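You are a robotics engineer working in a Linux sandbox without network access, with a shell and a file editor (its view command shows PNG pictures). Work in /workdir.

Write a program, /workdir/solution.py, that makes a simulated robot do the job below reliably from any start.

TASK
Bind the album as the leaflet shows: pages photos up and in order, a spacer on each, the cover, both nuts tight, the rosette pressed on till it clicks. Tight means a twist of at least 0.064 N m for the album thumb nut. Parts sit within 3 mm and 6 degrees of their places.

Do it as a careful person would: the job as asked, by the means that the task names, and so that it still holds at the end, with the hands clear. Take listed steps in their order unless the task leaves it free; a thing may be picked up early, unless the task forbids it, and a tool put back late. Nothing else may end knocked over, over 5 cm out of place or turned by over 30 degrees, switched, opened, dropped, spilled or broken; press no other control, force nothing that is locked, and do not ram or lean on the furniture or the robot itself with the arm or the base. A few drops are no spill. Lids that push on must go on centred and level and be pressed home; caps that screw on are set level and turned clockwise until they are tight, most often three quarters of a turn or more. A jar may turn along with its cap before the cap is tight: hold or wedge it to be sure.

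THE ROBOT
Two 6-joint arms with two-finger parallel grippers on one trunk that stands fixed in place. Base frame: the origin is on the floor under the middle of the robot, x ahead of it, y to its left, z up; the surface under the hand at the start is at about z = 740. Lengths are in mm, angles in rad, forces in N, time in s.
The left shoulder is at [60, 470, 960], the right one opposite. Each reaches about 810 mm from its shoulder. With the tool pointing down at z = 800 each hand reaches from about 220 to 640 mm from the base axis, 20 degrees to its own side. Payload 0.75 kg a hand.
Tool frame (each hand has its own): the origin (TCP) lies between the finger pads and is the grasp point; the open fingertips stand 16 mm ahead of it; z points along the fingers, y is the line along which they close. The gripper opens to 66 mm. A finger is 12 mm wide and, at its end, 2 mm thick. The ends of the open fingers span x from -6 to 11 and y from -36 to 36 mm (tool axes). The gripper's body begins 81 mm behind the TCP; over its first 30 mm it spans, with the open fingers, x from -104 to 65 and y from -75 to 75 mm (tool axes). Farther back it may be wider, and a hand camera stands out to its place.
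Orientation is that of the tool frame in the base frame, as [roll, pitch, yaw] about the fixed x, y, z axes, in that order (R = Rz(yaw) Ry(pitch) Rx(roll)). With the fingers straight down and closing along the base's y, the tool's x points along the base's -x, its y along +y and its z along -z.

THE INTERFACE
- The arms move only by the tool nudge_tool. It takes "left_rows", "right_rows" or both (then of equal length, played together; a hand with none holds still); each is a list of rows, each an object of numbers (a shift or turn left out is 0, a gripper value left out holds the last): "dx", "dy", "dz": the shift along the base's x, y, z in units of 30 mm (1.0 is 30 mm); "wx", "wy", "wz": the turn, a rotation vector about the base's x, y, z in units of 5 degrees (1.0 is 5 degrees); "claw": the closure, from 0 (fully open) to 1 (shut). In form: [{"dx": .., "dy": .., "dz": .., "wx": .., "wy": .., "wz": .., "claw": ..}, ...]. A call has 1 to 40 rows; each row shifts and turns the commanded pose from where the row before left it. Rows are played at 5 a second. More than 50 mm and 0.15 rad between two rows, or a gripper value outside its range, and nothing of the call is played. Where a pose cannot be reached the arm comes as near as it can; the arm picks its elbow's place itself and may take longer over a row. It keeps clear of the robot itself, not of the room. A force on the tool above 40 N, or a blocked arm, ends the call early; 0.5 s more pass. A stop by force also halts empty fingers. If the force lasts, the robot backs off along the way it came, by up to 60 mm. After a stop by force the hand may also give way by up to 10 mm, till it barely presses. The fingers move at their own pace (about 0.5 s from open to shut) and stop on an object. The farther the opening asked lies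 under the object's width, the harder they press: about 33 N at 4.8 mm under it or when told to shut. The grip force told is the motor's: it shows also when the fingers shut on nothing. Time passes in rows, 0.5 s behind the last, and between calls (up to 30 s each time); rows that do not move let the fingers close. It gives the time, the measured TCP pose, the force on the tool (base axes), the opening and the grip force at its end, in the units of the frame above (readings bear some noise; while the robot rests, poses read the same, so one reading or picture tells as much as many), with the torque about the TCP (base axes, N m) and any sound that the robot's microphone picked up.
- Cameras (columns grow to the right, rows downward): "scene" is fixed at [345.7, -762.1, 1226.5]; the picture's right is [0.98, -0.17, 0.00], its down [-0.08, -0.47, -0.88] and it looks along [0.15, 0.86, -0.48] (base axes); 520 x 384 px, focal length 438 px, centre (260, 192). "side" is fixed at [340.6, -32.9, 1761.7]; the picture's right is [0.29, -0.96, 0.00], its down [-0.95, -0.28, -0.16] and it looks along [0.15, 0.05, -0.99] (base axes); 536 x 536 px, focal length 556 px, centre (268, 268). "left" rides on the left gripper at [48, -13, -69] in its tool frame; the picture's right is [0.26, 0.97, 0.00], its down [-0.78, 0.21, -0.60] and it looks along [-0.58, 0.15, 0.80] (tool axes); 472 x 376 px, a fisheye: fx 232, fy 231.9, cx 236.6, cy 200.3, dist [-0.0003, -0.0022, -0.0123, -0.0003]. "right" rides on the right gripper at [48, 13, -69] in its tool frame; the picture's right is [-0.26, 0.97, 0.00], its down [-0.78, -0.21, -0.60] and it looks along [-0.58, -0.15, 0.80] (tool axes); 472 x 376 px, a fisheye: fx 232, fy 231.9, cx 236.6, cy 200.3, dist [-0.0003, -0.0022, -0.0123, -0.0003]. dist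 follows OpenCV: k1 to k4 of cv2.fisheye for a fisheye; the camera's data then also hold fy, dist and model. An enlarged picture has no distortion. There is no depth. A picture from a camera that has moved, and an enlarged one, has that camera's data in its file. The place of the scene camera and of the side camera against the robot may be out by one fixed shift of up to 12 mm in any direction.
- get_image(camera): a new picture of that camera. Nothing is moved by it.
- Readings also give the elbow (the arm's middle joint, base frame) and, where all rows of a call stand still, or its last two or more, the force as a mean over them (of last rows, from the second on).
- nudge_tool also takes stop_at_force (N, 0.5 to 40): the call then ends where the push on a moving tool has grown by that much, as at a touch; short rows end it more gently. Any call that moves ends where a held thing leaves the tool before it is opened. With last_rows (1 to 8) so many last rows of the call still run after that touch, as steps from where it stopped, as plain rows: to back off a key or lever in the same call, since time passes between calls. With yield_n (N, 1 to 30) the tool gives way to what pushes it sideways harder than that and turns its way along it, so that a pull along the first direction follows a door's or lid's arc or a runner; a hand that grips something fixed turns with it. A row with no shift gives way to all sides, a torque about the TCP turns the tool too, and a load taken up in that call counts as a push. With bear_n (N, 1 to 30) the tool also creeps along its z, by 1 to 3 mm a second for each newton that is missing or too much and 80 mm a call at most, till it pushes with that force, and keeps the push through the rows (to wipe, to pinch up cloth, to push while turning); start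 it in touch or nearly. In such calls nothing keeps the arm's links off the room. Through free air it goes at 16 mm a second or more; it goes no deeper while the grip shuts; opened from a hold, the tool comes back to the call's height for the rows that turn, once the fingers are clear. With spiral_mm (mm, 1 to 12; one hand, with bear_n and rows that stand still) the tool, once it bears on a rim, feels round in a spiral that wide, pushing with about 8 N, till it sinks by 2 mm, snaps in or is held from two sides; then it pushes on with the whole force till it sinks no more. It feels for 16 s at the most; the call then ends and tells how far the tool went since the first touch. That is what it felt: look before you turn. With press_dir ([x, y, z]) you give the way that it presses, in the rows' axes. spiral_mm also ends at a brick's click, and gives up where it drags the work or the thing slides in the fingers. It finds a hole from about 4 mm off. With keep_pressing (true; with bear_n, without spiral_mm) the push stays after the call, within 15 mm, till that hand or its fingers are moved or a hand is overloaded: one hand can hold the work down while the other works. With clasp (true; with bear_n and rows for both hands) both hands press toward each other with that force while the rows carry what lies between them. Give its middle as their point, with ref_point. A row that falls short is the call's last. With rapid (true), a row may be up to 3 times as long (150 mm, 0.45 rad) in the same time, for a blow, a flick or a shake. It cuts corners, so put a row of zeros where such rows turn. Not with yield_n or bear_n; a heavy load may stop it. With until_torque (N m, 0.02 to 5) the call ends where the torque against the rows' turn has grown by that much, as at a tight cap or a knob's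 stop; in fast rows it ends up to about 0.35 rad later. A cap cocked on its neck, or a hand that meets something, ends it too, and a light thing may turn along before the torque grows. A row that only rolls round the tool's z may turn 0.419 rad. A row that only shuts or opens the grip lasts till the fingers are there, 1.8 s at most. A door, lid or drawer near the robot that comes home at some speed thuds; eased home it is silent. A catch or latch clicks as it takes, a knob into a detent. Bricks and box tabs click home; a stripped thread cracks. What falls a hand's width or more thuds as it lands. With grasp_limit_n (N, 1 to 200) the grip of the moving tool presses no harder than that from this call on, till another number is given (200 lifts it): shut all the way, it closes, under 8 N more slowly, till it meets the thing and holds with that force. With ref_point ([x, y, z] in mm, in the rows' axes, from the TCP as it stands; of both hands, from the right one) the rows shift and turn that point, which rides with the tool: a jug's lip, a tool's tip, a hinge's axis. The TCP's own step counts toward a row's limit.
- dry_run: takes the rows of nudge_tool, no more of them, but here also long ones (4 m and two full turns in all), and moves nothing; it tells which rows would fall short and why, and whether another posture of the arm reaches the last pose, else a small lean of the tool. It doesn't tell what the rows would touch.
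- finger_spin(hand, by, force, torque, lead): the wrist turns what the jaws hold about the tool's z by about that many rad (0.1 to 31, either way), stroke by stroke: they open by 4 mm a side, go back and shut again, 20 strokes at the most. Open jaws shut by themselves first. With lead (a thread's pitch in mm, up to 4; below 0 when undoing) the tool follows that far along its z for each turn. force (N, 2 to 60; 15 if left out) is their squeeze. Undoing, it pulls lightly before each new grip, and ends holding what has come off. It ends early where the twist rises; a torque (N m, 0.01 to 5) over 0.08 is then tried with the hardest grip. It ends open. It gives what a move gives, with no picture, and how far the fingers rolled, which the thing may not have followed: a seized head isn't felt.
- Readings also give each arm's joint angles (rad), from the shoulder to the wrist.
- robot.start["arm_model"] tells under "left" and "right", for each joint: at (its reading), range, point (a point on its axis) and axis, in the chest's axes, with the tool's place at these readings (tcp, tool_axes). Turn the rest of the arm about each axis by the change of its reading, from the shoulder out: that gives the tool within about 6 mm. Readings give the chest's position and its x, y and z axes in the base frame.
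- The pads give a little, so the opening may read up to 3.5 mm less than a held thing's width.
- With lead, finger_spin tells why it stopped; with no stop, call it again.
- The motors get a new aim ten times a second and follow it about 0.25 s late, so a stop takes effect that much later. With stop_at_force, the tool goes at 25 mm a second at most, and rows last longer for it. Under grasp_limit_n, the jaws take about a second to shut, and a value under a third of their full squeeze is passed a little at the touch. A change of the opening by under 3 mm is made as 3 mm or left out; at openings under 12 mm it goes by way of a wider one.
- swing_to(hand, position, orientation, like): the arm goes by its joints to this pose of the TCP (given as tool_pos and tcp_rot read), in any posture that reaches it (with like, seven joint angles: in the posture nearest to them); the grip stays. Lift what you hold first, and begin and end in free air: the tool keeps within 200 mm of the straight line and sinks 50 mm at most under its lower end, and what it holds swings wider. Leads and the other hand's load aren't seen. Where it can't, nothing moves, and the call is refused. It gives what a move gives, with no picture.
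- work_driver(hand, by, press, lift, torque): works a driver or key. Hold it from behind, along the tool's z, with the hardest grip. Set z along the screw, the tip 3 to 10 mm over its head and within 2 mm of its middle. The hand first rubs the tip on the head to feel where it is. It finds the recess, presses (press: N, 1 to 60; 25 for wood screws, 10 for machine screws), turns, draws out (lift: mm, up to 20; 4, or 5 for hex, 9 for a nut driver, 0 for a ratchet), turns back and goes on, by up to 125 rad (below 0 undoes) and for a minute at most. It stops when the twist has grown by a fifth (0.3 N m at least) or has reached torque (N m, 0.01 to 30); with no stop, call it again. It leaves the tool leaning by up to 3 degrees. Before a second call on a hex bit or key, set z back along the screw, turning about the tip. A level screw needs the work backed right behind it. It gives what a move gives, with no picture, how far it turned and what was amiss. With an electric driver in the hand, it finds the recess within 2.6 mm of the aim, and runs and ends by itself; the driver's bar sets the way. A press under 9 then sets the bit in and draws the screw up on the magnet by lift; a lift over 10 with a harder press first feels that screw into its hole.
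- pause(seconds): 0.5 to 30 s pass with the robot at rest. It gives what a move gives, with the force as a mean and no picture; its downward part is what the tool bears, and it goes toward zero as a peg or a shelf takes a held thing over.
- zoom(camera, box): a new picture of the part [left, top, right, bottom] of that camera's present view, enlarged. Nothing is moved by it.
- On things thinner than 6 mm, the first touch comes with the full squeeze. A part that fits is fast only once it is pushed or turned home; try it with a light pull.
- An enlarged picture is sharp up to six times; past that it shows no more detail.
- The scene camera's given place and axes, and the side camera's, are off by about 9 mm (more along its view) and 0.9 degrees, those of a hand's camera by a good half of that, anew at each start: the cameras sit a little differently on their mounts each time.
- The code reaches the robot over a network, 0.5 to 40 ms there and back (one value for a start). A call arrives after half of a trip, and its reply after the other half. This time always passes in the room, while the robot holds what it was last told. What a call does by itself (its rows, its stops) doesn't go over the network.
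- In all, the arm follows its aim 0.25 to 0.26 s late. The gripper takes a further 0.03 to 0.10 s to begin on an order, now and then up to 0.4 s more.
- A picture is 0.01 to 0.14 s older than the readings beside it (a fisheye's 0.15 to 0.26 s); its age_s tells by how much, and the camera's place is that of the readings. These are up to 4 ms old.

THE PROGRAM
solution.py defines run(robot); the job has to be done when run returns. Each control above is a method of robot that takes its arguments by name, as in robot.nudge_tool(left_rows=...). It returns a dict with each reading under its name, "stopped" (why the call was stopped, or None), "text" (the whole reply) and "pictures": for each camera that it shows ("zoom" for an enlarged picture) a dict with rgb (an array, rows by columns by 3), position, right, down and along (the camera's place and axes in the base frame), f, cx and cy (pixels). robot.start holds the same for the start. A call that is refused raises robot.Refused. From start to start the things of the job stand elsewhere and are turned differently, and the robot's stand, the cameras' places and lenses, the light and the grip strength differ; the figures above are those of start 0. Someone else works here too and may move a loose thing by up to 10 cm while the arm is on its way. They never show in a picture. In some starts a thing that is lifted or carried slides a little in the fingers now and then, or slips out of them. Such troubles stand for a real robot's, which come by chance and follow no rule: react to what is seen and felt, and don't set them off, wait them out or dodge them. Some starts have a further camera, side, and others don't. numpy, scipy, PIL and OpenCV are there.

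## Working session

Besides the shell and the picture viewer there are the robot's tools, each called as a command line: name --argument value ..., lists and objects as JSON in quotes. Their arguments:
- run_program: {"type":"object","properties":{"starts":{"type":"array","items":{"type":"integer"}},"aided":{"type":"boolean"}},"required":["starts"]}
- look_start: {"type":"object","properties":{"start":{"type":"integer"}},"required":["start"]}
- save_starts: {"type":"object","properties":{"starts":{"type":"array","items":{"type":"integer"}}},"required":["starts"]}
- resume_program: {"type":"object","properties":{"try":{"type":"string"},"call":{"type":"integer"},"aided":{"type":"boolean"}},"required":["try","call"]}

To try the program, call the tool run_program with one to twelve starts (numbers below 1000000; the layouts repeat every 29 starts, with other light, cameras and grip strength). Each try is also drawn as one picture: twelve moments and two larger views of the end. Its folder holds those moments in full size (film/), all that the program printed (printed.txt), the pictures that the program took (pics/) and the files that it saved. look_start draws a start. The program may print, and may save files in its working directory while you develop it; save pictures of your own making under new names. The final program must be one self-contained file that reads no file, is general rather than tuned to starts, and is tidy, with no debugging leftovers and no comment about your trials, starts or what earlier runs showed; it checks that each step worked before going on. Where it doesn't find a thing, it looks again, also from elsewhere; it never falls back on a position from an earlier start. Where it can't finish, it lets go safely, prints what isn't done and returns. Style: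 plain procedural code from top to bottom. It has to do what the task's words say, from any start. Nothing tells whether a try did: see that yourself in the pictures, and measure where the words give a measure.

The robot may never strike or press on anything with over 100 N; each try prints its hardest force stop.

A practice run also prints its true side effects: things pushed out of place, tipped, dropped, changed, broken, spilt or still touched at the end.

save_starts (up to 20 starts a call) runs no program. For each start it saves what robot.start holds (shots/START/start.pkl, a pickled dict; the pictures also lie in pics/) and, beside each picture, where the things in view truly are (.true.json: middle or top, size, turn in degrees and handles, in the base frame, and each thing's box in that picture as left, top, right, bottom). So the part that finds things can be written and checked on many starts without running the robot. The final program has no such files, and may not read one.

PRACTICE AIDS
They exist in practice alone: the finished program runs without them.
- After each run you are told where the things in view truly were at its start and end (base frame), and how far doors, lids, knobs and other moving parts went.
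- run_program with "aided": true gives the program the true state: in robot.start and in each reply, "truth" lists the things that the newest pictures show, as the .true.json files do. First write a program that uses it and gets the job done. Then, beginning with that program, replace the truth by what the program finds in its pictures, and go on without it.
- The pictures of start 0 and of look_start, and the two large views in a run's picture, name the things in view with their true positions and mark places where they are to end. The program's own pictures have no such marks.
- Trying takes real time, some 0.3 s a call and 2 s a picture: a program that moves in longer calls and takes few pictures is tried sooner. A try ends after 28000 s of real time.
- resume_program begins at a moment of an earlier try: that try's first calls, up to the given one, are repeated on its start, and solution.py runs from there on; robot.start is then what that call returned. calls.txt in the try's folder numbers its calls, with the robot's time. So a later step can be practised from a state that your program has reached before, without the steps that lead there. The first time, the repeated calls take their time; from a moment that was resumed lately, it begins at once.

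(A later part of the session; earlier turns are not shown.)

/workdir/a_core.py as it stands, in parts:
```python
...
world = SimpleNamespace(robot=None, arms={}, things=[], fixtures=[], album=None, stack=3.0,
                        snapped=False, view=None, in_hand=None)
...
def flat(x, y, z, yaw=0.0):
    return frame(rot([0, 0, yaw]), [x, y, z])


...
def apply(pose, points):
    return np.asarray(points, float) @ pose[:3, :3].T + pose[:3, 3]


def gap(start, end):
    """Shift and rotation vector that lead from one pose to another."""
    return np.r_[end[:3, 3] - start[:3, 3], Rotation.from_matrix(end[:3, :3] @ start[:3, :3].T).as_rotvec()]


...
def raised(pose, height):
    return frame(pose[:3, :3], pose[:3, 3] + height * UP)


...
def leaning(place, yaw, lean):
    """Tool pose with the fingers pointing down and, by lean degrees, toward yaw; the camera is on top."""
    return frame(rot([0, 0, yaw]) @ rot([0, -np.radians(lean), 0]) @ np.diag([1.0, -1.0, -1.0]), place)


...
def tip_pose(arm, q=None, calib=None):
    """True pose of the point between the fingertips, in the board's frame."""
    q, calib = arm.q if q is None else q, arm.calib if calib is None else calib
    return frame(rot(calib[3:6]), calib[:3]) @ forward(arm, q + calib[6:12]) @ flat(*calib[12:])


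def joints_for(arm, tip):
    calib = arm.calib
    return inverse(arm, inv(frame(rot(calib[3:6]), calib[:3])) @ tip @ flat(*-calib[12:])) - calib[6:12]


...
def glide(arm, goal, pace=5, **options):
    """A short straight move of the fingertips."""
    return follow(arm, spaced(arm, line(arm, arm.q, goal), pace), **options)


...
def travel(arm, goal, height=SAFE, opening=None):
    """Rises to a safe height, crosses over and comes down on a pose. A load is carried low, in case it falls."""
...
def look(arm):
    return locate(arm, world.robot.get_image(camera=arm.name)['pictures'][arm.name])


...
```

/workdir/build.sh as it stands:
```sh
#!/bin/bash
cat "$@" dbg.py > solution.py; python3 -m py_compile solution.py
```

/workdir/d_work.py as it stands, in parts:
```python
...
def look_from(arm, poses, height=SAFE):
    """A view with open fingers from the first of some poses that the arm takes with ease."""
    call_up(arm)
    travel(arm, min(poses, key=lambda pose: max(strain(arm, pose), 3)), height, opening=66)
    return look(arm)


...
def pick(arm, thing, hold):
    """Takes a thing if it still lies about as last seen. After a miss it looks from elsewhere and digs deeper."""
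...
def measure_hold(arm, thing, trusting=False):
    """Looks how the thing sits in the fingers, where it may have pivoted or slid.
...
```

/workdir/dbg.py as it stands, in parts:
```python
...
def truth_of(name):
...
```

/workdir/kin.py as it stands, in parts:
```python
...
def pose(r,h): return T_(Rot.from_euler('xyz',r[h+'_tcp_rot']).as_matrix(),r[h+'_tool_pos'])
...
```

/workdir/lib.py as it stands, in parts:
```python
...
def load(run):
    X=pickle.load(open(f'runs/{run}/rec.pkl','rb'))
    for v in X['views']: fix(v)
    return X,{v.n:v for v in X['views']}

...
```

run_program --starts '[209,6,35]' --aided true

```text
start 209: the program ran to its end; ended at 146 s after 66 calls; force stops 0; side effects: none; picture: runs/046_start209/film.png
truly, at the start (base frame, mm): red album page middle [635.0, 295.0, 755.0], turned -90.0 degrees; spacer strip middle [480.0, -100.0, 754.0], turned -90.0 degrees; cream album page middle [480.0, 205.0, 755.0], turned -90.0 degrees; spacer strip middle [480.0, -148.0, 754.0], turned -90.0 degrees; green album page middle [480.0, 385.0, 755.0], turned -90.0 degrees; spacer strip middle [480.0, -196.0, 754.0], turned -90.0 degrees; pink album page middle [635.0, 205.0, 755.0], turned -90.0 degrees; spacer strip middle [480.0, -244.0, 754.0], turned -90.0 degrees; blue album page middle [480.0, 295.0, 755.0], turned -90.0 degrees; spacer strip middle [480.0, -292.0, 754.0], turned -90.0 degrees; album front cover middle [635.0, -105.0, 757.0], turned -90.0 degrees; album thumb nut middle [571.0, -181.0, 752.0], turned -81.0 degrees; album thumb nut middle [554.0, -358.0, 746.0], turned -99.0 degrees; red rosette middle [729.0, -190.0, 750.0], turned -102.0 degrees; album back cover middle [505.0, 50.0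, 765.0], turned -90.0 degrees; brown project board middle [560.0, 50.0, 746.0], turned -90.0 degrees
truly, at the end (base frame, mm): red album page middle [635.0, 295.0, 755.0], turned -90.0 degrees; spacer strip middle [480.0, -100.0, 754.0], turned -90.0 degrees; cream album page middle [480.0, 205.0, 755.0], turned -90.0 degrees; spacer strip middle [480.0, -148.0, 754.0], turned -90.0 degrees; green album page middle [480.0, 385.0, 755.0], turned -90.0 degrees; spacer strip middle [480.0, -196.0, 754.0], turned -90.0 degrees; pink album page middle [635.0, 205.0, 755.0], turned -90.0 degrees; spacer strip middle [480.0, -244.0, 754.0], turned -90.0 degrees; blue album page middle [480.0, 295.0, 755.0], turned -90.0 degrees; spacer strip middle [480.0, -292.0, 754.0], turned -90.0 degrees; album front cover middle [635.0, -105.0, 757.0], turned -90.0 degrees; album thumb nut middle [571.0, -181.0, 752.0], turned -80.0 degrees; album thumb nut middle [554.0, -358.0, 746.0], turned -99.0 degrees; red rosette middle [742.0, -190.0, 746.0], turned -135.0 degrees; album back cover middle [505.0, 50.0, 765.0], turned -90.0 degrees; brown project board middle [560.0, 50.0, 746.0], turned -90.0 degrees
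.8]
  truth T [ 169 -240    4] y-12 t16 |
  truth T [ 182 -240    0] y-45 t0 |
  pick rosette [ -0.   -0.3  -1.6 -10.8  20.2  -0.1] [-0.6 -0.2 -1.1 -8.6 23.4 -6.2] 0.3
  plan rosette 24.1 right [44, -4.95, 0, -1.5] 15.0 (array([-125.,  -73.,    0.]), np.float64(0.0)) hind 4.5
  sight rosette 1.0 1.0 [12.4 -0.5 -0.2 10.3 -5.4 -0. ]
  plan rosette inf right [0, 0, 0, -1.5] 15.0 None hind 52.4
  NO SHOVE inf
Stopped: the rosette is out of reach
   Traceback (most recent call last):
  File "solution.py", line 1935, in run
    assemble()
    ~~~~~~~~^^
  File "solution.py", line 1963, in assemble
    arm = fetch(thing, lambda arm, hold: best_turn(arm, thing.kind, stud, hold)[0])
  File "solution.py", line 1493, in fetch
    raise Trouble('the %s is out of reach' % thing.name)
<run_path>.Trouble: the rosette is out of reach

Not done: red page, spacer, cream page, spacer, green page, spacer, pink page, spacer, blue page, spacer, front cover, nut, nut, rosette
calls 66 real 146 10:19 10:22 
.........................................................................................................................................................................................................................................................................................................................................................................................................................................................................................................................................................................................................................................................................................................................................................................................................................................................................................................................................................................................................................................................................................................................................................................................................................................................................................................................................................................................................................................................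...................................................................................................

start 6: the program ran to its end; ended at 175 s after 80 calls; force stops 0; side effects: none; picture: runs/046_start6/film.png
truly, at the start (base frame, mm): red album page middle [635.0, 295.0, 755.0], turned -90.0 degrees; spacer strip middle [480.0, -100.0, 754.0], turned -90.0 degrees; cream album page middle [480.0, 205.0, 755.0], turned -90.0 degrees; spacer strip middle [480.0, -148.0, 754.0], turned -90.0 degrees; green album page middle [480.0, 385.0, 755.0], turned -90.0 degrees; spacer strip middle [480.0, -196.0, 754.0], turned -90.0 degrees; pink album page middle [635.0, 205.0, 755.0], turned -90.0 degrees; spacer strip middle [480.0, -244.0, 754.0], turned -90.0 degrees; blue album page middle [480.0, 295.0, 755.0], turned -90.0 degrees; spacer strip middle [480.0, -292.0, 754.0], turned -90.0 degrees; album front cover middle [635.0, -105.0, 757.0], turned -90.0 degrees; album thumb nut middle [571.0, -181.0, 752.0], turned -81.0 degrees; album thumb nut middle [554.0, -358.0, 746.0], turned -99.0 degrees; red rosette middle [729.0, -190.0, 750.0], turned -102.0 degrees; album back cover middle [505.0, 50.0, 765.0], turned -90.0 degrees; brown project board middle [560.0, 50.0, 746.0], turned -90.0 degrees
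truly, at the end (base frame, mm): red album page middle [635.0, 295.0, 755.0], turned -90.0 degrees; spacer strip middle [480.0, -100.0, 754.0], turned -90.0 degrees; cream album page middle [480.0, 205.0, 755.0], turned -90.0 degrees; spacer strip middle [480.0, -148.0, 754.0], turned -90.0 degrees; green album page middle [480.0, 385.0, 755.0], turned -90.0 degrees; spacer strip middle [480.0, -196.0, 754.0], turned -90.0 degrees; pink album page middle [635.0, 205.0, 755.0], turned -90.0 degrees; spacer strip middle [480.0, -244.0, 754.0], turned -90.0 degrees; blue album page middle [480.0, 295.0, 755.0], turned -90.0 degrees; spacer strip middle [480.0, -292.0, 754.0], turned -90.0 degrees; album front cover middle [635.0, -105.0, 757.0], turned -90.0 degrees; album thumb nut middle [571.0, -181.0, 752.0], turned -81.0 degrees; album thumb nut middle [554.0, -358.0, 746.0], turned -99.0 degrees; red rosette middle [741.0, -188.0, 746.0], turned -138.0 degrees; album back cover middle [505.0, 50.0, 765.0], turned -90.0 degrees; brown project board middle [560.0, 50.0, 746.0], turned -90.0 degrees
2.4, 1.7]
  truth T [ 169 -240    4] y-12 t16 |
  truth T [ 181 -238    0] y-48 t0 |
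  pick rosette [-0.4  1.  -0.7 -6.8 22.1 -1. ] [ 0.8 -0.2 -0.5 -7.1 17.2 -5.4] 0.0
  plan rosette 24.0 right [44, -4.95, 0, -1.5] 15.0 (array([-125.,  -71.,    0.]), np.float64(0.0)) hind 4.5
  sight rosette 1.0 1.0 [11.8  1.6 -2.4 11.3 -8.5  0. ]
  plan rosette inf right [0, 0, 0, -1.5] 15.0 None hind 52.3
  NO SHOVE inf
Stopped: the rosette is out of reach
   Traceback (most recent call last):
  File "solution.py", line 1935, in run
    assemble()
    ~~~~~~~~^^
  File "solution.py", line 1963, in assemble
    arm = fetch(thing, lambda arm, hold: best_turn(arm, thing.kind, stud, hold)[0])
  File "solution.py", line 1493, in fetch
    raise Trouble('the %s is out of reach' % thing.name)
<run_path>.Trouble: the rosette is out of reach

Not done: red page, spacer, cream page, spacer, green page, spacer, pink page, spacer, blue page, spacer, front cover, nut, nut, rosette
calls 80 real 165 10:19 10:22 
..............................................................................................................................................................................................................................................................................................................................................................................................................................................................................................................................................................................................................................................................................................................................................................................................................................................................................................................................................................................................................................................................................................................................................................................................................................................................................................................................................................................................................................................................................................................................................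..............

start 35: the program ran to its end; ended at 141 s after 64 calls; force stops 0; side effects: none; picture: runs/046_start35/film.png
truly, at the start (base frame, mm): red album page middle [635.0, 295.0, 755.0], turned -90.0 degrees; spacer strip middle [480.0, -100.0, 754.0], turned -90.0 degrees; cream album page middle [480.0, 205.0, 755.0], turned -90.0 degrees; spacer strip middle [480.0, -148.0, 754.0], turned -90.0 degrees; green album page middle [480.0, 385.0, 755.0], turned -90.0 degrees; spacer strip middle [480.0, -196.0, 754.0], turned -90.0 degrees; pink album page middle [635.0, 205.0, 755.0], turned -90.0 degrees; spacer strip middle [480.0, -244.0, 754.0], turned -90.0 degrees; blue album page middle [480.0, 295.0, 755.0], turned -90.0 degrees; spacer strip middle [480.0, -292.0, 754.0], turned -90.0 degrees; album front cover middle [635.0, -105.0, 757.0], turned -90.0 degrees; album thumb nut middle [571.0, -181.0, 752.0], turned -81.0 degrees; album thumb nut middle [554.0, -358.0, 746.0], turned -99.0 degrees; red rosette middle [729.0, -190.0, 750.0], turned -102.0 degrees; album back cover middle [505.0, 50.0, 765.0], turned -90.0 degrees; brown project board middle [560.0, 50.0, 746.0], turned -90.0 degrees
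truly, at the end (base frame, mm): red album page middle [635.0, 295.0, 755.0], turned -90.0 degrees; spacer strip middle [480.0, -100.0, 754.0], turned -90.0 degrees; cream album page middle [480.0, 205.0, 755.0], turned -90.0 degrees; spacer strip middle [480.0, -148.0, 754.0], turned -90.0 degrees; green album page middle [480.0, 385.0, 755.0], turned -90.0 degrees; spacer strip middle [480.0, -196.0, 754.0], turned -90.0 degrees; pink album page middle [635.0, 205.0, 755.0], turned -90.0 degrees; spacer strip middle [480.0, -244.0, 754.0], turned -90.0 degrees; blue album page middle [480.0, 295.0, 755.0], turned -90.0 degrees; spacer strip middle [480.0, -292.0, 754.0], turned -90.0 degrees; album front cover middle [635.0, -105.0, 757.0], turned -90.0 degrees; album thumb nut middle [571.0, -181.0, 752.0], turned -80.0 degrees; album thumb nut middle [554.0, -358.0, 746.0], turned -99.0 degrees; red rosette middle [739.0, -186.0, 746.0], turned -105.0 degrees; album back cover middle [505.0, 50.0, 765.0], turned -90.0 degrees; brown project board middle [560.0, 50.0, 746.0], turned -90.0 degrees
.9]
  truth T [ 169 -240    4] y-12 t16 |
  truth T [ 179 -236    0] y-15 t0 |
  pick rosette [  0.3  -1.7  -1.2 -10.5  14.6  -9. ] [-0.5 -0.7 -1.5 -7.1 15.5 -4.4] 0.0
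  plan rosette 23.9 right [44, -4.95, 0, -1.5] 15.0 (array([-125.,  -72.,    0.]), np.float64(0.0)) hind 4.5
  sight rosette 1.0 1.0 [10.   3.9 -1.5  7.3  3.3 -0. ]
  plan rosette inf right [0, 0, 0, -1.5] 15.0 None hind 52.4
  NO SHOVE inf
Stopped: the rosette is out of reach
   Traceback (most recent call last):
  File "solution.py", line 1935, in run
    assemble()
    ~~~~~~~~^^
  File "solution.py", line 1963, in assemble
    arm = fetch(thing, lambda arm, hold: best_turn(arm, thing.kind, stud, hold)[0])
  File "solution.py", line 1493, in fetch
    raise Trouble('the %s is out of reach' % thing.name)
<run_path>.Trouble: the rosette is out of reach

Not done: red page, spacer, cream page, spacer, green page, spacer, pink page, spacer, blue page, spacer, front cover, nut, nut, rosette
calls 64 real 131 10:19 10:21 
............................................................................................................................................................................................................................................................................................................................................................................................................................................................................................................................................................................................................................................................................................................................................................................................................................................................................................................................................................................................................................................................................................................................................................................................................................................................................................................................................................................................................................................................................................................................................................
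```

```bash
cd /workdir && for r in 046_start209 046_start6 046_start35; do grep -E "plan|before|truth|pick|sight" runs/$r/printed.txt | cut -c1-200; ls runs/$r/pics/*.png | tail -8; done; cat mont.py; cat > t121.py <<'E'
from lib import *
import glob
ims=[];lab=[]
for r in ('046_start209','046_start6','046_start35'):
    X=pickle.load(open(f'runs/{r}/rec.pkl','rb'))
    R=X['rec']; iz=[i for i,(k,kw,_) in enumerate(R) if k=='zoom' and kw['camera']=='scene'][0]
    ims+= [R[iz-1][2]['pictures']['right']['rgb'][60:300,90:390], R[iz][2]['pictures']['zoom']['rgb'], R[iz+2][2]['pictures']['right']['rgb'][60:300,90:390]]
ims=[cv2.resize(i,(560,440),interpolation=cv2.INTER_CUBIC) for i in ims]
cv2.imwrite('m121.png',np.vstack([np.hstack(ims[i:i+3]) for i in (0,3,6)])[...,::-1])
E
python3 t121.py
```

```text
  sight back cover 1.0 1.0 [-0.8  0.2 -0.4 -0.7 -4.2 15.7]
  plan rosette 23.8 right [44, -4.95, 0, -1.5] 15.0 (array([-125.,  -73.,    0.]), np.float64(0.0)) hind 4.5
  sight rosette 1.0 1.0 [  1.5   1.6  -2.8   8.4 133.4  -0. ]
  before grip [ 166.1 -240.1    4.5] [2.62 0.05 2.3  3.37 1.77 5.8 ] [-2.4, -1.2, 2.8]
  truth T [ 169 -240    4] y-12 t16 |
  truth T [ 182 -240    0] y-45 t0 |
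  pick rosette [ -0.   -0.3  -1.6 -10.8  20.2  -0.1] [-0.6 -0.2 -1.1 -8.6 23.4 -6.2] 0.3
  plan rosette 24.1 right [44, -4.95, 0, -1.5] 15.0 (array([-125.,  -73.,    0.]), np.float64(0.0)) hind 4.5
  sight rosette 1.0 1.0 [12.4 -0.5 -0.2 10.3 -5.4 -0. ]
  plan rosette inf right [0, 0, 0, -1.5] 15.0 None hind 52.4
runs/046_start209/pics/046_right.png
runs/046_start209/pics/050_right.png
runs/046_start209/pics/057_left.png
runs/046_start209/pics/064_right.png
runs/046_start209/pics/071_right.png
runs/046_start209/pics/072_zoom.png
runs/046_start209/pics/075_right.png
runs/046_start209/pics/080_right.png
  sight back cover 0.99 0.99 [-0.2 -1.1 -0.3 -0.8 -6.5 15.4]
  plan rosette 19.4 right [42, -4.95, 0, -1.5] 15.0 (array([-125.,  -71.,    0.]), np.float64(0.0)) hind 1.1
  sight rosette 1.0 1.0 [  2.4   1.5  -3.9  14.2 124.5  -0. ]
  before grip [ 166.5 -241.4    3.5] [2.62 0.03 2.35 3.33 1.71 5.85] [-4.6, -2.4, 1.7]
  truth T [ 169 -240    4] y-12 t16 |
  truth T [ 181 -238    0] y-48 t0 |
  pick rosette [-0.4  1.  -0.7 -6.8 22.1 -1. ] [ 0.8 -0.2 -0.5 -7.1 17.2 -5.4] 0.0
  plan rosette 24.0 right [44, -4.95, 0, -1.5] 15.0 (array([-125.,  -71.,    0.]), np.float64(0.0)) hind 4.5
  sight rosette 1.0 1.0 [11.8  1.6 -2.4 11.3 -8.5  0. ]
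  plan rosette inf right [0, 0, 0, -1.5] 15.0 None hind 52.3
runs/046_start6/pics/064_left.png
runs/046_start6/pics/071_right.png
runs/046_start6/pics/078_left.png
runs/046_start6/pics/085_right.png
runs/046_start6/pics/089_right.png
runs/046_start6/pics/090_zoom.png
runs/046_start6/pics/093_right.png
runs/046_start6/pics/098_right.png
  sight back cover 0.95 0.95 [-0.8 -0.3 -0.5 12.1 -5.7 -6.1]
  plan rosette 23.9 right [44, -4.95, 0, -1.5] 15.0 (array([-125.,  -72.,    0.]), np.float64(0.0)) hind 4.5
  sight rosette 1.0 1.0 [  1.2   1.1  -2.6   8.5 138.8  -0. ]
  before grip [ 165.7 -238.8    4.1] [2.62 0.05 2.3  3.36 1.77 5.82] [-2.8, -1.3, 0.9]
  truth T [ 169 -240    4] y-12 t16 |
  truth T [ 179 -236    0] y-15 t0 |
  pick rosette [  0.3  -1.7  -1.2 -10.5  14.6  -9. ] [-0.5 -0.7 -1.5 -7.1 15.5 -4.4] 0.0
  plan rosette 23.9 right [44, -4.95, 0, -1.5] 15.0 (array([-125.,  -72.,    0.]), np.float64(0.0)) hind 4.5
  sight rosette 1.0 1.0 [10.   3.9 -1.5  7.3  3.3 -0. ]
  plan rosette inf right [0, 0, 0, -1.5] 15.0 None hind 52.4
runs/046_start35/pics/046_right.png
runs/046_start35/pics/050_right.png
runs/046_start35/pics/056_left.png
runs/046_start35/pics/063_right.png
runs/046_start35/pics/068_right.png
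runs/046_start35/pics/069_zoom.png
runs/046_start35/pics/071_right.png
runs/046_start35/pics/076_right.png
import pickle,sys,numpy as np
from PIL import Image,ImageDraw
def mont(ims,cols,name,labels=None):
    w=max(i.shape[1] for i in ims);h=max(i.shape[0] for i in ims)
    rows=(len(ims)+cols-1)//cols
    M=Image.new('RGB',(w*cols,h*rows))
    for k,i in enumerate(ims):
        M.paste(Image.fromarray(np.ascontiguousarray(i).astype(np.uint8)),((k%cols)*w,(k//cols)*h))
        if labels: ImageDraw.Draw(M).text(((k%cols)*w+3,(k//cols)*h+3),str(labels[k]),fill=(255,255,0))
    M.save(name)
if __name__=='__main__':
    D=[pickle.load(open(f'shots/{s}/start.pkl','rb')) for s in range(31)]
    for a in (0,12):
        mont([d['pictures']['scene']['rgb'] for d in D[a:a+12]],3,f'v/scene{a}.png',list(range(a,a+12)))
```

View /workdir/m121.png

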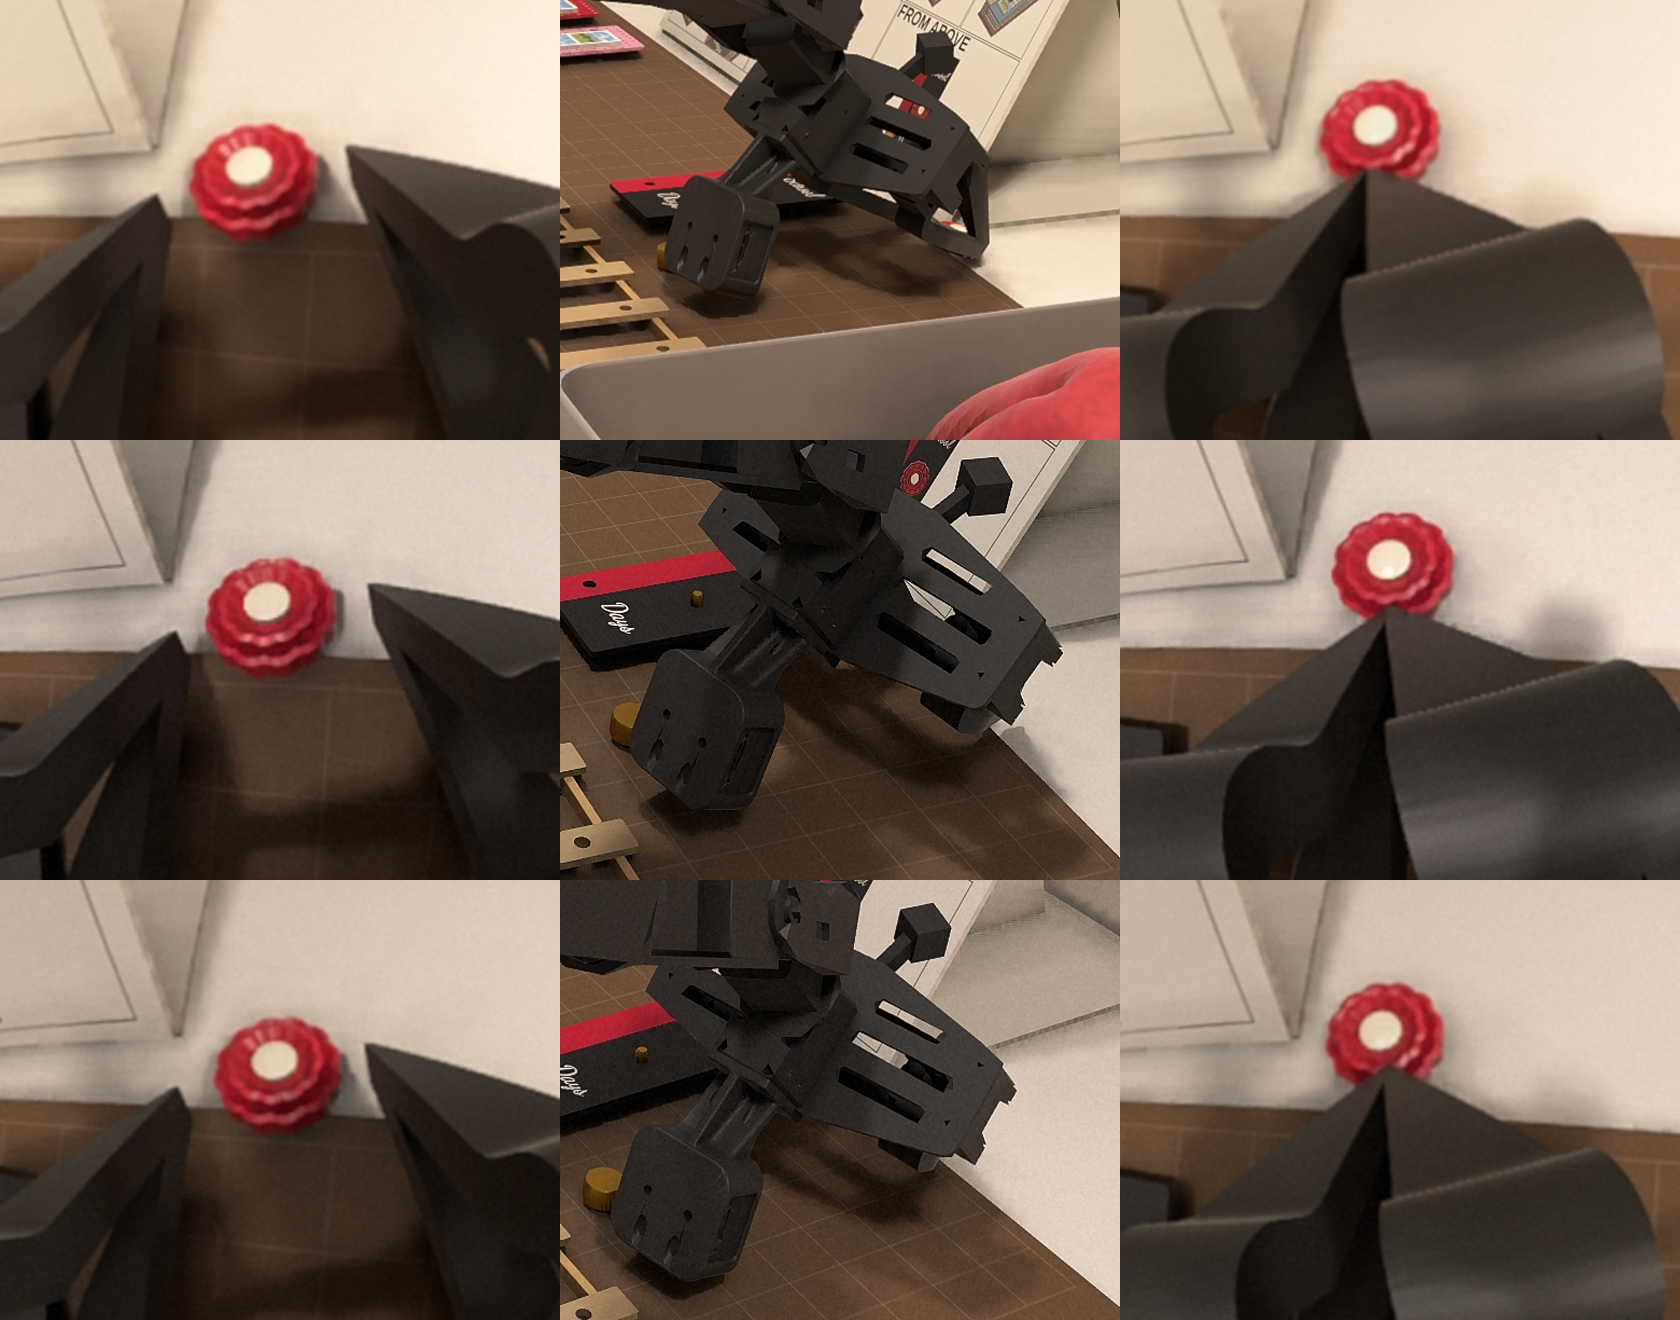

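```bash
cd /workdir && grep CHECKPOINT runs/046_start*/printed.txt; grep -h -E "plan (nut|rosette)" runs/04[0-3]*/printed.txt runs/03[6-9]*/printed.txt | grep -v -E "\[[0-9]+, 0, 0" | cut -c1-160 | head -20
python3 - <<'E'
import json,glob
for s in range(29):
    T={}
    for f in glob.glob(f'shots/{s}/pics/*.true.json')+glob.glob(f'shots/{s}/*.true.json'):
        J=json.load(open(f))
        J=J if isinstance(J,list) else J.get('things',J)
        for t in J:
            if any(w in t['name'] for w in ('nut','rosette','board')): T[(t['name'],tuple(t['centre']))]=t
    b=[t for t in T.values() if 'board' in t['name']][0]['centre']
    print(s,b,[(t['name'][-3:],[round(t['centre'][0]-b[0]),round(t['centre'][1]-b[1])],round(t['tilt'])) for t in T.values() if 'board' not in t['name']])
E
```

```text
runs/046_start209/printed.txt:CHECKPOINT prepare call 44 real 76
runs/046_start35/printed.txt:CHECKPOINT prepare call 44 real 78
runs/046_start6/printed.txt:CHECKPOINT prepare call 60 real 101
  plan nut 29.2 right [42, -2.97, 0, -2.5] 75.0 (array([-125.,  -74.,    0.]), np.float64(0.0)) hind 1.5
  plan nut 28.9 right [42, -2.97, 0, -2.5] 75.0 (array([-125.,  -74.,    0.]), np.float64(0.0)) hind 1.5
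  plan nut 31.6 right [42, -2.97, 0, -2.5] 75.0 (array([-125.,  -74.,    0.]), np.float64(0.0)) hind 3.8
  plan nut 141.0 left [36, -5.3999999999999995, 0, -2.5] 90.0 (array([-125.,   71.,    0.]), np.float64(0.0)) hind 113.6
  plan nut 195.9 left [36, -5.3999999999999995, 0, -2.5] 90.0 (array([-125.,   71.,    0.]), np.float64(0.0)) hind 171.3
  plan nut 151.1 left [42, -5.3999999999999995, 0, -2.5] 45.0 (array([-125.,   71.,    0.]), np.float64(0.0)) hind 120.8
  plan nut 199.8 left [25, -5.3999999999999995, 0, -2.5] 90.0 (array([-125.,   71.,    0.]), np.float64(0.0)) hind 175.1
  plan nut 201.0 left [36, -5.3999999999999995, 0, -2.5] 90.0 (array([-125.,   71.,    0.]), np.float64(0.0)) hind 176.3
  plan nut 166.1 left [31, -5.3999999999999995, 0, -2.5] 90.0 (array([-125.,   71.,    0.]), np.float64(0.0)) hind 141.6
  plan nut 153.0 left [42, -5.3999999999999995, 0, -2.5] 45.0 (array([-125.,   72.,    0.]), np.float64(0.0)) hind 123.7
  plan nut 124.4 left [39, -5.3999999999999995, 0, -2.5] 45.0 (array([-125.,   72.,    0.]), np.float64(0.0)) hind 99.4
  plan nut 114.5 left [39, -2.97, 0, -2.5] 68.0 (array([-125.,   72.,    0.]), np.float64(0.0)) hind 98.1
  plan nut 160.6 left [31, -5.3999999999999995, 0, -2.5] 90.0 (array([-125.,   72.,    0.]), np.float64(0.0)) hind 136.1
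  plan nut 118.1 left [39, -5.3999999999999995, 0, -2.5] 60.0 (array([-125.,   72.,    0.]), np.float64(0.0)) hind 92.7
  plan nut 184.6 left [42, -5.3999999999999995, 0, -2.5] 90.0 (array([-125.,   72.,    0.]), np.float64(0.0)) hind 157.3
  plan nut 151.2 left [39, -2.97, 0, -2.5] 60.0 (array([-125.,   71.,    0.]), np.float64(0.0)) hind 134.6
  plan nut 151.3 left [39, -2.97, 0, -2.5] 60.0 (array([-125.,   71.,    0.]), np.float64(0.0)) hind 134.6
  plan nut 116.7 left [36, -5.3999999999999995, 0, -2.5] 60.0 (array([-125.,   71.,    0.]), np.float64(0.0)) hind 88.9
  plan nut 208.0 left [36, -5.3999999999999995, 0, -2.5] 90.0 (array([-125.,   72.,    0.]), np.float64(0.0)) hind 183.4
  plan nut 187.2 left [39, -5.3999999999999995, 0, -2.5] 90.0 (array([-125.,   72.,    0.]), np.float64(0.0)) hind 162.0
0 [560.0, 50.0, 746.0] [('nut', [-186, -310], 0), ('nut', [-59, -406], 0), ('tte', [73, -292], 0)]
1 [560.0, 50.0, 746.0] [('nut', [-115, -91], 0), ('nut', [-132, -398], 0), ('tte', [130, -272], 0)]
2 [560.0, 0.0, 746.0] [('nut', [-92, -64], 0), ('nut', [44, -360], 0), ('tte', [127, -302], 0)]
3 [560.0, 0.0, 746.0] [('nut', [38, -347], 0), ('nut', [-228, -427], 0), ('tte', [138, -246], 0)]
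4 [560.0, 50.0, 746.0] [('nut', [8, -376], 0), ('nut', [-55, -397], 0), ('tte', [117, -351], 0)]
5 [610.0, 0.0, 746.0] [('nut', [-111, -111], 0), ('nut', [-222, -344], 0), ('tte', [49, -328], 0)]
6 [560.0, 50.0, 746.0] [('nut', [11, -231], 0), ('nut', [-6, -408], 0), ('tte', [169, -240], 16)]
7 [560.0, 50.0, 746.0] [('nut', [-17, -399], 0), ('nut', [-171, 9], 0), ('tte', [117, -285], 0)]
8 [560.0, 100.0, 746.0] [('nut', [-192, -56], 0), ('nut', [26, -432], 0), ('tte', [151, -263], 0)]
9 [560.0, 50.0, 746.0] [('nut', [21, -343], 0), ('nut', [-126, -86], 0), ('tte', [119, -303], 0)]
10 [560.0, 50.0, 746.0] [('nut', [42, -400], 0), ('nut', [18, -247], 0), ('tte', [120, -288], 0)]
11 [560.0, 100.0, 746.0] [('nut', [-58, -115], 0), ('nut', [-122, -397], 0), ('tte', [156, -270], 0)]
12 [560.0, 100.0, 746.0] [('nut', [-83, -71], 0), ('nut', [-151, -66], 0), ('tte', [61, -241], 0)]
13 [560.0, -50.0, 746.0] [('nut', [-150, -390], 0), ('nut', [-111, -61], 0), ('tte', [110, -311], 0)]
14 [560.0, 50.0, 746.0] [('nut', [-172, -329], 0), ('nut', [1, -424], 0), ('tte', [99, -369], 0)]
15 [560.0, 50.0, 746.0] [('nut', [-122, -417], 0), ('nut', [20, -358], 0), ('tte', [73, -323], 0)]
16 [610.0, 0.0, 746.0] [('nut', [-107, -85], 0), ('nut', [-147, -76], 0), ('tte', [59, -337], 0)]
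17 [560.0, 50.0, 746.0] [('nut', [-148, -103], 0), ('nut', [-219, -37], 0), ('tte', [108, -325], 0)]
18 [560.0, 50.0, 746.0] [('nut', [-94, -410], 0), ('nut', [-153, -14], 0), ('tte', [86, -300], 0)]
19 [560.0, 0.0, 746.0] [('nut', [8, -378], 0), ('nut', [-11, -431], 0), ('tte', [118, -235], 0)]
20 [560.0, 0.0, 746.0] [('nut', [-158, -56], 0), ('nut', [-117, -396], 0), ('tte', [70, -335], 0)]
21 [560.0, 50.0, 746.0] [('nut', [-55, -431], 0), ('nut', [-121, -423], 0), ('tte', [91, -352], 0)]
22 [560.0, 50.0, 746.0] [('nut', [-145, -33], 0), ('nut', [-198, -403], 0), ('tte', [128, -256], 0)]
23 [560.0, 0.0, 746.0] [('nut', [-12, -391], 0), ('nut', [14, -347], 0), ('tte', [79, -384], 22)]
24 [560.0, 50.0, 746.0] [('nut', [8, -426], 0), ('nut', [-41, -426], 0), ('tte', [65, -239], 0)]
25 [560.0, 50.0, 746.0] [('nut', [-85, -107], 0), ('nut', [-175, -257], 0), ('tte', [126, -329], 0)]
26 [560.0, 50.0, 746.0] [('nut', [-174, -168], 0), ('nut', [-50, -428], 0), ('tte', [108, -340], 0)]
27 [560.0, 50.0, 746.0] [('nut', [-125, -421], 0), ('nut', [-168, -338], 29), ('tte', [73, -348], 0)]
28 [560.0, 100.0, 746.0] [('nut', [-80, -435], 0), ('nut', [28, -399], 0), ('tte', [67, -329], 0)]
```

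```bash
cd /workdir && cat > e12.py <<'E'


RESUME = ('046_start209', 44, 'trial')
def lean_of(tip): return np.degrees(np.arccos(-tip[2, 2]))
def trial():
    arm = world.arms['right']
    look_from(arm, [leaning([150, -295, 40], 0.2, 40)])
    for lean in (47, 52):
        travel(arm, leaning([150, -295, 32], 0.2, lean), 40)
        look(arm)
        for z in (24, 20, 17, 14, 12, 10, 8, 6, 4):
            r = glide(arm, leaning([150, -295, z], 0.2, lean), 3, free=False)
            t = tip_pose(arm); l = lean_of(t)
            print(lean, z, t[:3, 3].round(1), l.round(2), 'corner', apply(t, [-104, 0, -95])[2].round(1), r['right_force'], r['right_torque'], (arm.limits[1, 1] - arm.q[1]).round(3))
            if l < lean - 2.2: break
        glide(arm, leaning([150, -295, 40], 0.2, 44))
    for x in (168, 172, 175, 178, 181):
        goal = leaning([x, -290, 8], 0.25, 44)
        glide(arm, raised(goal, 10)); r = glide(arm, goal, 3, free=False)
        print(x, 'room asked', (arm.limits[1, 1] - joints_for(arm, goal)[1]).round(3), 'got', (arm.limits[1, 1] - arm.q[1]).round(3), (gap(goal, tip_pose(arm)) * K).round(1), arm.sure, r['right_force'], (arm.limits[1, 1] - arm.aim[1]).round(3))
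    glide(arm, raised(tip_pose(arm), 30))
E
./build.sh a_core.py b_see.py c_plan.py d_work.py e12.py
```

```text
(no output)
```

resume_program --try "046_start209" --call 44 --aided true

```text
start 209: the program ran to its end; ended at 177 s after 42 calls; force stops 0; side effects: none; picture: runs/047_start209/film.png
truly, at the start (base frame, mm): red album page middle [635.0, 295.0, 755.0], turned -90.0 degrees; spacer strip middle [480.0, -100.0, 754.0], turned -90.0 degrees; cream album page middle [480.0, 205.0, 755.0], turned -90.0 degrees; spacer strip middle [480.0, -148.0, 754.0], turned -90.0 degrees; green album page middle [480.0, 385.0, 755.0], turned -90.0 degrees; spacer strip middle [480.0, -196.0, 754.0], turned -90.0 degrees; pink album page middle [635.0, 205.0, 755.0], turned -90.0 degrees; spacer strip middle [480.0, -244.0, 754.0], turned -90.0 degrees; blue album page middle [480.0, 295.0, 755.0], turned -90.0 degrees; spacer strip middle [480.0, -292.0, 754.0], turned -90.0 degrees; album front cover middle [635.0, -105.0, 757.0], turned -90.0 degrees; album thumb nut middle [571.0, -181.0, 752.0], turned -81.0 degrees; album thumb nut middle [554.0, -358.0, 746.0], turned -99.0 degrees; red rosette middle [729.0, -190.0, 750.0], turned -102.0 degrees; album back cover middle [505.0, 50.0, 765.0], turned -90.0 degrees; brown project board middle [560.0, 50.0, 746.0], turned -90.0 degrees
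truly, at the end (base frame, mm): red album page middle [635.0, 295.0, 755.0], turned -90.0 degrees; spacer strip middle [480.0, -100.0, 754.0], turned -90.0 degrees; cream album page middle [480.0, 205.0, 755.0], turned -90.0 degrees; spacer strip middle [480.0, -148.0, 754.0], turned -90.0 degrees; green album page middle [480.0, 385.0, 755.0], turned -90.0 degrees; spacer strip middle [480.0, -196.0, 754.0], turned -90.0 degrees; pink album page middle [635.0, 205.0, 755.0], turned -90.0 degrees; spacer strip middle [480.0, -244.0, 754.0], turned -90.0 degrees; blue album page middle [480.0, 295.0, 755.0], turned -90.0 degrees; spacer strip middle [491.0, -295.0, 752.0], turned -96.0 degrees; album front cover middle [635.0, -105.0, 757.0], turned -90.0 degrees; album thumb nut middle [571.0, -181.0, 752.0], turned -81.0 degrees; album thumb nut middle [554.0, -358.0, 746.0], turned -99.0 degrees; red rosette middle [730.0, -189.0, 750.0], turned -101.0 degrees; photo album leaflet middle [835.0, 50.0, 873.0], turned -90.0 degrees; album back cover middle [505.0, 50.0, 765.0], turned -90.0 degrees
rner -7.0 [-1.6, 0.1, 3.0] [-0.23, 0.32, -0.15] 0.232
52 12 [ 152.5 -292.5   19.2] 53.25 corner -7.3 [1.0, 1.8, 1.0] [-0.22, 0.33, -0.18] 0.229
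52 10 [ 151.9 -293.8   17.8] 52.73 corner -7.4 [-0.7, -0.4, 3.8] [-0.12, 0.31, 0.03] 0.228
52 8 [ 152.5 -292.3   17.7] 52.84 corner -7.8 [-0.5, 0.0, 4.0] [-0.23, 0.49, -0.18] 0.225
52 6 [ 153.2 -292.1   16.8] 52.68 corner -8.3 [-0.2, -1.0, 4.8] [-0.11, 0.45, 0.17] 0.22
52 4 [ 153.  -292.    15.2] 52.18 corner -8.8 [-2.1, -1.2, 5.6] [-0.17, 0.45, 0.1] 0.217
168 room asked 0.127 got 0.125 [-1.1  0.9 -1.4 -0.1  9.   1.9] True [-3.9, -1.0, -0.9] 0.151
172 room asked 0.111 got 0.116 [ -0.2   0.4  -0.2   9.4 -13.6  -2.5] True [-4.3, -2.2, 0.0] 0.144
175 room asked 0.098 got 0.097 [ 0.2  0.6  0.4  2.8 -0.5 -0.9] True [5.9, 2.3, -1.6] 0.123
178 room asked 0.084 got 0.091 [-0.8  0.6 -0.5  8.  -8.3  2.7] True [-0.8, 0.0, -1.1] 0.117
181 room asked 0.07 got 0.072 [-0.7  0.  -1.5  3.7 -4.3 -2.7] True [-5.9, -2.7, -0.5] 0.102
calls 86 real 90 10:26 10:28 
............................................................................................................................................................................................................................................................................................................................................................................................................................................................................................................................................................................................................................................................................................................................................................................................................................................................................................................................................................................................................................................................................................................................................................................................................................................................................................................................................................................................................................................................................................................................................................
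```

```bash
cd /workdir && d=$(ls -d runs/* | tail -1); echo $d; grep -v '^\.\.\.' $d/printed.txt | cut -c1-220
```

```text
runs/047_start209
47 24 [ 149.6 -294.1   24.3] 47.31 corner 12.2 [-3.3, -1.7, 0.6] [0.08, -0.14, 0.13] 0.242
47 20 [ 149.6 -294.2   19.8] 47.44 corner 7.4 [-1.4, -1.7, 0.0] [0.09, -0.04, 0.0] 0.233
47 17 [ 150.3 -293.8   18.4] 47.87 corner 5.0 [1.0, 0.0, 0.0] [0.04, 0.05, -0.1] 0.228
47 14 [ 150.  -293.5   14.1] 47.9 corner 0.6 [3.0, 0.6, -1.0] [-0.01, 0.05, -0.07] 0.22
47 12 [ 149.  -294.1   11. ] 47.54 corner -1.6 [-3.8, -1.8, -0.2] [0.1, -0.18, 0.17] 0.216
47 10 [ 150.2 -293.9   10.9] 48.05 corner -3.0 [3.4, 2.1, 0.3] [-0.05, 0.1, -0.14] 0.213
47 8 [ 149.9 -293.8    9. ] 48.1 corner -5.0 [-2.8, -1.7, 0.7] [0.15, -0.03, 0.08] 0.21
47 6 [ 149.3 -293.5    5.5] 47.99 corner -8.2 [2.9, 0.8, -0.3] [-0.03, 0.13, -0.03] 0.203
47 4 [ 150.6 -294.     5.3] 48.48 corner -9.6 [1.6, 1.2, -0.5] [-0.02, 0.24, -0.19] 0.2
52 24 [ 150.5 -295.3   25. ] 52.16 corner 1.2 [0.0, -0.5, -0.7] [0.04, -0.01, 0.13] 0.25
52 20 [ 150.2 -295.8   19.9] 52.23 corner -4.1 [-0.3, -1.2, 0.4] [0.13, 0.04, 0.15] 0.24
52 17 [ 150.4 -295.1   17.7] 52.44 corner -6.8 [-0.3, 0.2, -0.3] [0.03, 0.08, 0.14] 0.234
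52 14 [ 150.9 -293.7   18.2] 52.75 corner -7.0 [-1.6, 0.1, 3.0] [-0.23, 0.32, -0.15] 0.232
52 12 [ 152.5 -292.5   19.2] 53.25 corner -7.3 [1.0, 1.8, 1.0] [-0.22, 0.33, -0.18] 0.229
52 10 [ 151.9 -293.8   17.8] 52.73 corner -7.4 [-0.7, -0.4, 3.8] [-0.12, 0.31, 0.03] 0.228
52 8 [ 152.5 -292.3   17.7] 52.84 corner -7.8 [-0.5, 0.0, 4.0] [-0.23, 0.49, -0.18] 0.225
52 6 [ 153.2 -292.1   16.8] 52.68 corner -8.3 [-0.2, -1.0, 4.8] [-0.11, 0.45, 0.17] 0.22
52 4 [ 153.  -292.    15.2] 52.18 corner -8.8 [-2.1, -1.2, 5.6] [-0.17, 0.45, 0.1] 0.217
168 room asked 0.127 got 0.125 [-1.1  0.9 -1.4 -0.1  9.   1.9] True [-3.9, -1.0, -0.9] 0.151
172 room asked 0.111 got 0.116 [ -0.2   0.4  -0.2   9.4 -13.6  -2.5] True [-4.3, -2.2, 0.0] 0.144
175 room asked 0.098 got 0.097 [ 0.2  0.6  0.4  2.8 -0.5 -0.9] True [5.9, 2.3, -1.6] 0.123
178 room asked 0.084 got 0.091 [-0.8  0.6 -0.5  8.  -8.3  2.7] True [-0.8, 0.0, -1.1] 0.117
181 room asked 0.07 got 0.072 [-0.7  0.  -1.5  3.7 -4.3 -2.7] True [-5.9, -2.7, -0.5] 0.102
calls 86 real 90 10:26 10:28 
```

```bash
cd /workdir && cat > e12.py <<'E'


RESUME = ('046_start209', 44, 'trial')
def lean_of(tip): return np.degrees(np.arccos(-tip[2, 2]))
def trial():
    arm = world.arms['right']
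    look_from(arm, [leaning([150, -310, 40], 0.2, 40)])
    for lean in (49, 54):
        travel(arm, leaning([185, -310, 32], 0.2, lean), 40)
        look(arm)
        last = 99
        for z in range(20 if lean > 50 else 10, -3, -2):
            r = glide(arm, leaning([185, -310, z], 0.2, lean), 3, free=False)
            t = tip_pose(arm); l = lean_of(t)
            print(lean, z, t[:3, 3].round(1), l.round(2), 'corner', apply(t, [-104, 0, -95])[2].round(1), r['right_force'], r['right_torque'], (arm.limits[1, 1] - arm.q[1]).round(3))
            if t[2, 3] > z + 6: break
        glide(arm, leaning([185, -310, 40], 0.2, 44))
    thing = world.things[14]
    hold = SimpleNamespace(lean=45, offset=0, turn=0, depth=-1.5)
    thing.pose = flat(*thing.pose[:3, 3], np.radians(15))
    print(pick(arm, thing, hold), (arm.limits[1, 1] - arm.q[1]).round(3), tip_pose(arm)[:3, 3], lean_of(tip_pose(arm)))
    if arm.held is not None:
        travel(arm, raised(tip_pose(arm), 25))
        print('FETCHED', thing.name, arm.name, measure_hold(arm, thing), truth_of(thing.name))
E
./build.sh a_core.py b_see.py c_plan.py d_work.py e12.py
```

```text
(no output)
```

resume_program --try "046_start209" --call 44 --aided true

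```text
start 209: the program ran to its end; ended at 149 s after 32 calls; force stops 0; side effects: alb rosette is still touched; picture: runs/048_start209/film.png
truly, at the start (base frame, mm): red album page middle [635.0, 295.0, 755.0], turned -90.0 degrees; spacer strip middle [480.0, -100.0, 754.0], turned -90.0 degrees; cream album page middle [480.0, 205.0, 755.0], turned -90.0 degrees; spacer strip middle [480.0, -148.0, 754.0], turned -90.0 degrees; green album page middle [480.0, 385.0, 755.0], turned -90.0 degrees; spacer strip middle [480.0, -196.0, 754.0], turned -90.0 degrees; pink album page middle [635.0, 205.0, 755.0], turned -90.0 degrees; spacer strip middle [480.0, -244.0, 754.0], turned -90.0 degrees; blue album page middle [480.0, 295.0, 755.0], turned -90.0 degrees; spacer strip middle [480.0, -292.0, 754.0], turned -90.0 degrees; album front cover middle [635.0, -105.0, 757.0], turned -90.0 degrees; album thumb nut middle [571.0, -181.0, 752.0], turned -81.0 degrees; album thumb nut middle [554.0, -358.0, 746.0], turned -99.0 degrees; red rosette middle [729.0, -190.0, 750.0], turned -102.0 degrees; album back cover middle [505.0, 50.0, 765.0], turned -90.0 degrees; brown project board middle [560.0, 50.0, 746.0], turned -90.0 degrees
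truly, at the end (base frame, mm): red album page middle [635.0, 295.0, 755.0], turned -90.0 degrees; spacer strip middle [480.0, -100.0, 754.0], turned -90.0 degrees; cream album page middle [480.0, 205.0, 755.0], turned -90.0 degrees; spacer strip middle [480.0, -148.0, 754.0], turned -90.0 degrees; green album page middle [480.0, 385.0, 755.0], turned -90.0 degrees; spacer strip middle [480.0, -196.0, 754.0], turned -90.0 degrees; pink album page middle [635.0, 205.0, 755.0], turned -90.0 degrees; spacer strip middle [480.0, -244.0, 754.0], turned -90.0 degrees; blue album page middle [480.0, 295.0, 755.0], turned -90.0 degrees; spacer strip middle [480.0, -292.0, 754.0], turned -90.0 degrees; album front cover middle [635.0, -105.0, 757.0], turned -90.0 degrees; album thumb nut middle [571.0, -181.0, 752.0], turned -80.0 degrees; album thumb nut middle [554.0, -358.0, 746.0], turned -99.0 degrees; red rosette middle [730.0, -192.0, 774.0], turned -102.0 degrees; photo album leaflet middle [835.0, 50.0, 873.0], turned -90.0 degrees; brown project board middle [560.0, 50.0, 746.0], turned -90.0 degrees
.4, 0.8] [0.06, -0.08, 0.05] 0.115
49 8 [ 184.9 -310.4    8.3] 49.8 corner -9.8 [1.6, 1.0, -0.5] [-0.03, 0.13, -0.11] 0.113
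49 6 [ 185.8 -309.7    8.8] 50.17 corner -10.2 [-4.0, -1.9, 2.5] [0.03, 0.03, 0.08] 0.111
49 4 [ 186.5 -309.9    9.8] 50.47 corner -10.0 [-7.5, -4.4, 6.9] [-0.12, 0.85, 0.23] 0.111
49 2 [ 187.5 -309.8   10.5] 50.85 corner -10.2 [-3.4, -1.9, 5.0] [-0.08, 0.71, 0.2] 0.11
54 20 [ 183.8 -308.1   20.3] 54.48 corner -9.1 [-2.0, -0.8, 0.5] [0.04, -0.04, 0.07] 0.151
54 18 [ 185.8 -308.    22.8] 55.4 corner -8.9 [-1.2, -1.6, 1.0] [0.05, -0.05, 0.19] 0.15
54 16 [ 186.8 -306.7   23.8] 55.8 corner -8.8 [0.2, 0.2, 4.0] [-0.23, 0.68, -0.16] 0.148
  sight rosette 1.0 1.0 [  1.1   1.5  -2.4  21.4 148.1  -0. ]
  pick rosette [-0.9  1.5 -0.6 -6.2 10.9 -1.2] [-1.7  2.4 -0.9 -3.5 15.6  0.4] 29.4
True 0.023 [ 172.34 -241.35    3.87] 45.9140697414828
  hold 0.86 [ 1.3 -0.4 -0.1 -1.2  9.3 -0. ] 29.4
FETCHED rosette right True T [ 170 -242   28] y-12 t15 |
calls 76 real 65 10:30 10:31 
............................................................................................................................................................................................................................................................................................................................................................................................................................................................................................................................................................................................................................................................................................................................................................................................................................................................................................................................................................................................................................................................................................................................................................................................................................................................................................................................................................................................................................................................................................................................................................
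```

```bash
cd /workdir && d=$(ls -d runs/* | tail -1); echo $d; grep -v '^\.\.\.' $d/printed.txt | cut -c1-220
```

```text
runs/048_start209
49 10 [ 184.1 -309.8    8.6] 49.53 corner -8.9 [-2.7, -1.4, 0.8] [0.06, -0.08, 0.05] 0.115
49 8 [ 184.9 -310.4    8.3] 49.8 corner -9.8 [1.6, 1.0, -0.5] [-0.03, 0.13, -0.11] 0.113
49 6 [ 185.8 -309.7    8.8] 50.17 corner -10.2 [-4.0, -1.9, 2.5] [0.03, 0.03, 0.08] 0.111
49 4 [ 186.5 -309.9    9.8] 50.47 corner -10.0 [-7.5, -4.4, 6.9] [-0.12, 0.85, 0.23] 0.111
49 2 [ 187.5 -309.8   10.5] 50.85 corner -10.2 [-3.4, -1.9, 5.0] [-0.08, 0.71, 0.2] 0.11
54 20 [ 183.8 -308.1   20.3] 54.48 corner -9.1 [-2.0, -0.8, 0.5] [0.04, -0.04, 0.07] 0.151
54 18 [ 185.8 -308.    22.8] 55.4 corner -8.9 [-1.2, -1.6, 1.0] [0.05, -0.05, 0.19] 0.15
54 16 [ 186.8 -306.7   23.8] 55.8 corner -8.8 [0.2, 0.2, 4.0] [-0.23, 0.68, -0.16] 0.148
  sight rosette 1.0 1.0 [  1.1   1.5  -2.4  21.4 148.1  -0. ]
  pick rosette [-0.9  1.5 -0.6 -6.2 10.9 -1.2] [-1.7  2.4 -0.9 -3.5 15.6  0.4] 29.4
True 0.023 [ 172.34 -241.35    3.87] 45.9140697414828
  hold 0.86 [ 1.3 -0.4 -0.1 -1.2  9.3 -0. ] 29.4
FETCHED rosette right True T [ 170 -242   28] y-12 t15 |
calls 76 real 65 10:30 10:31 
```

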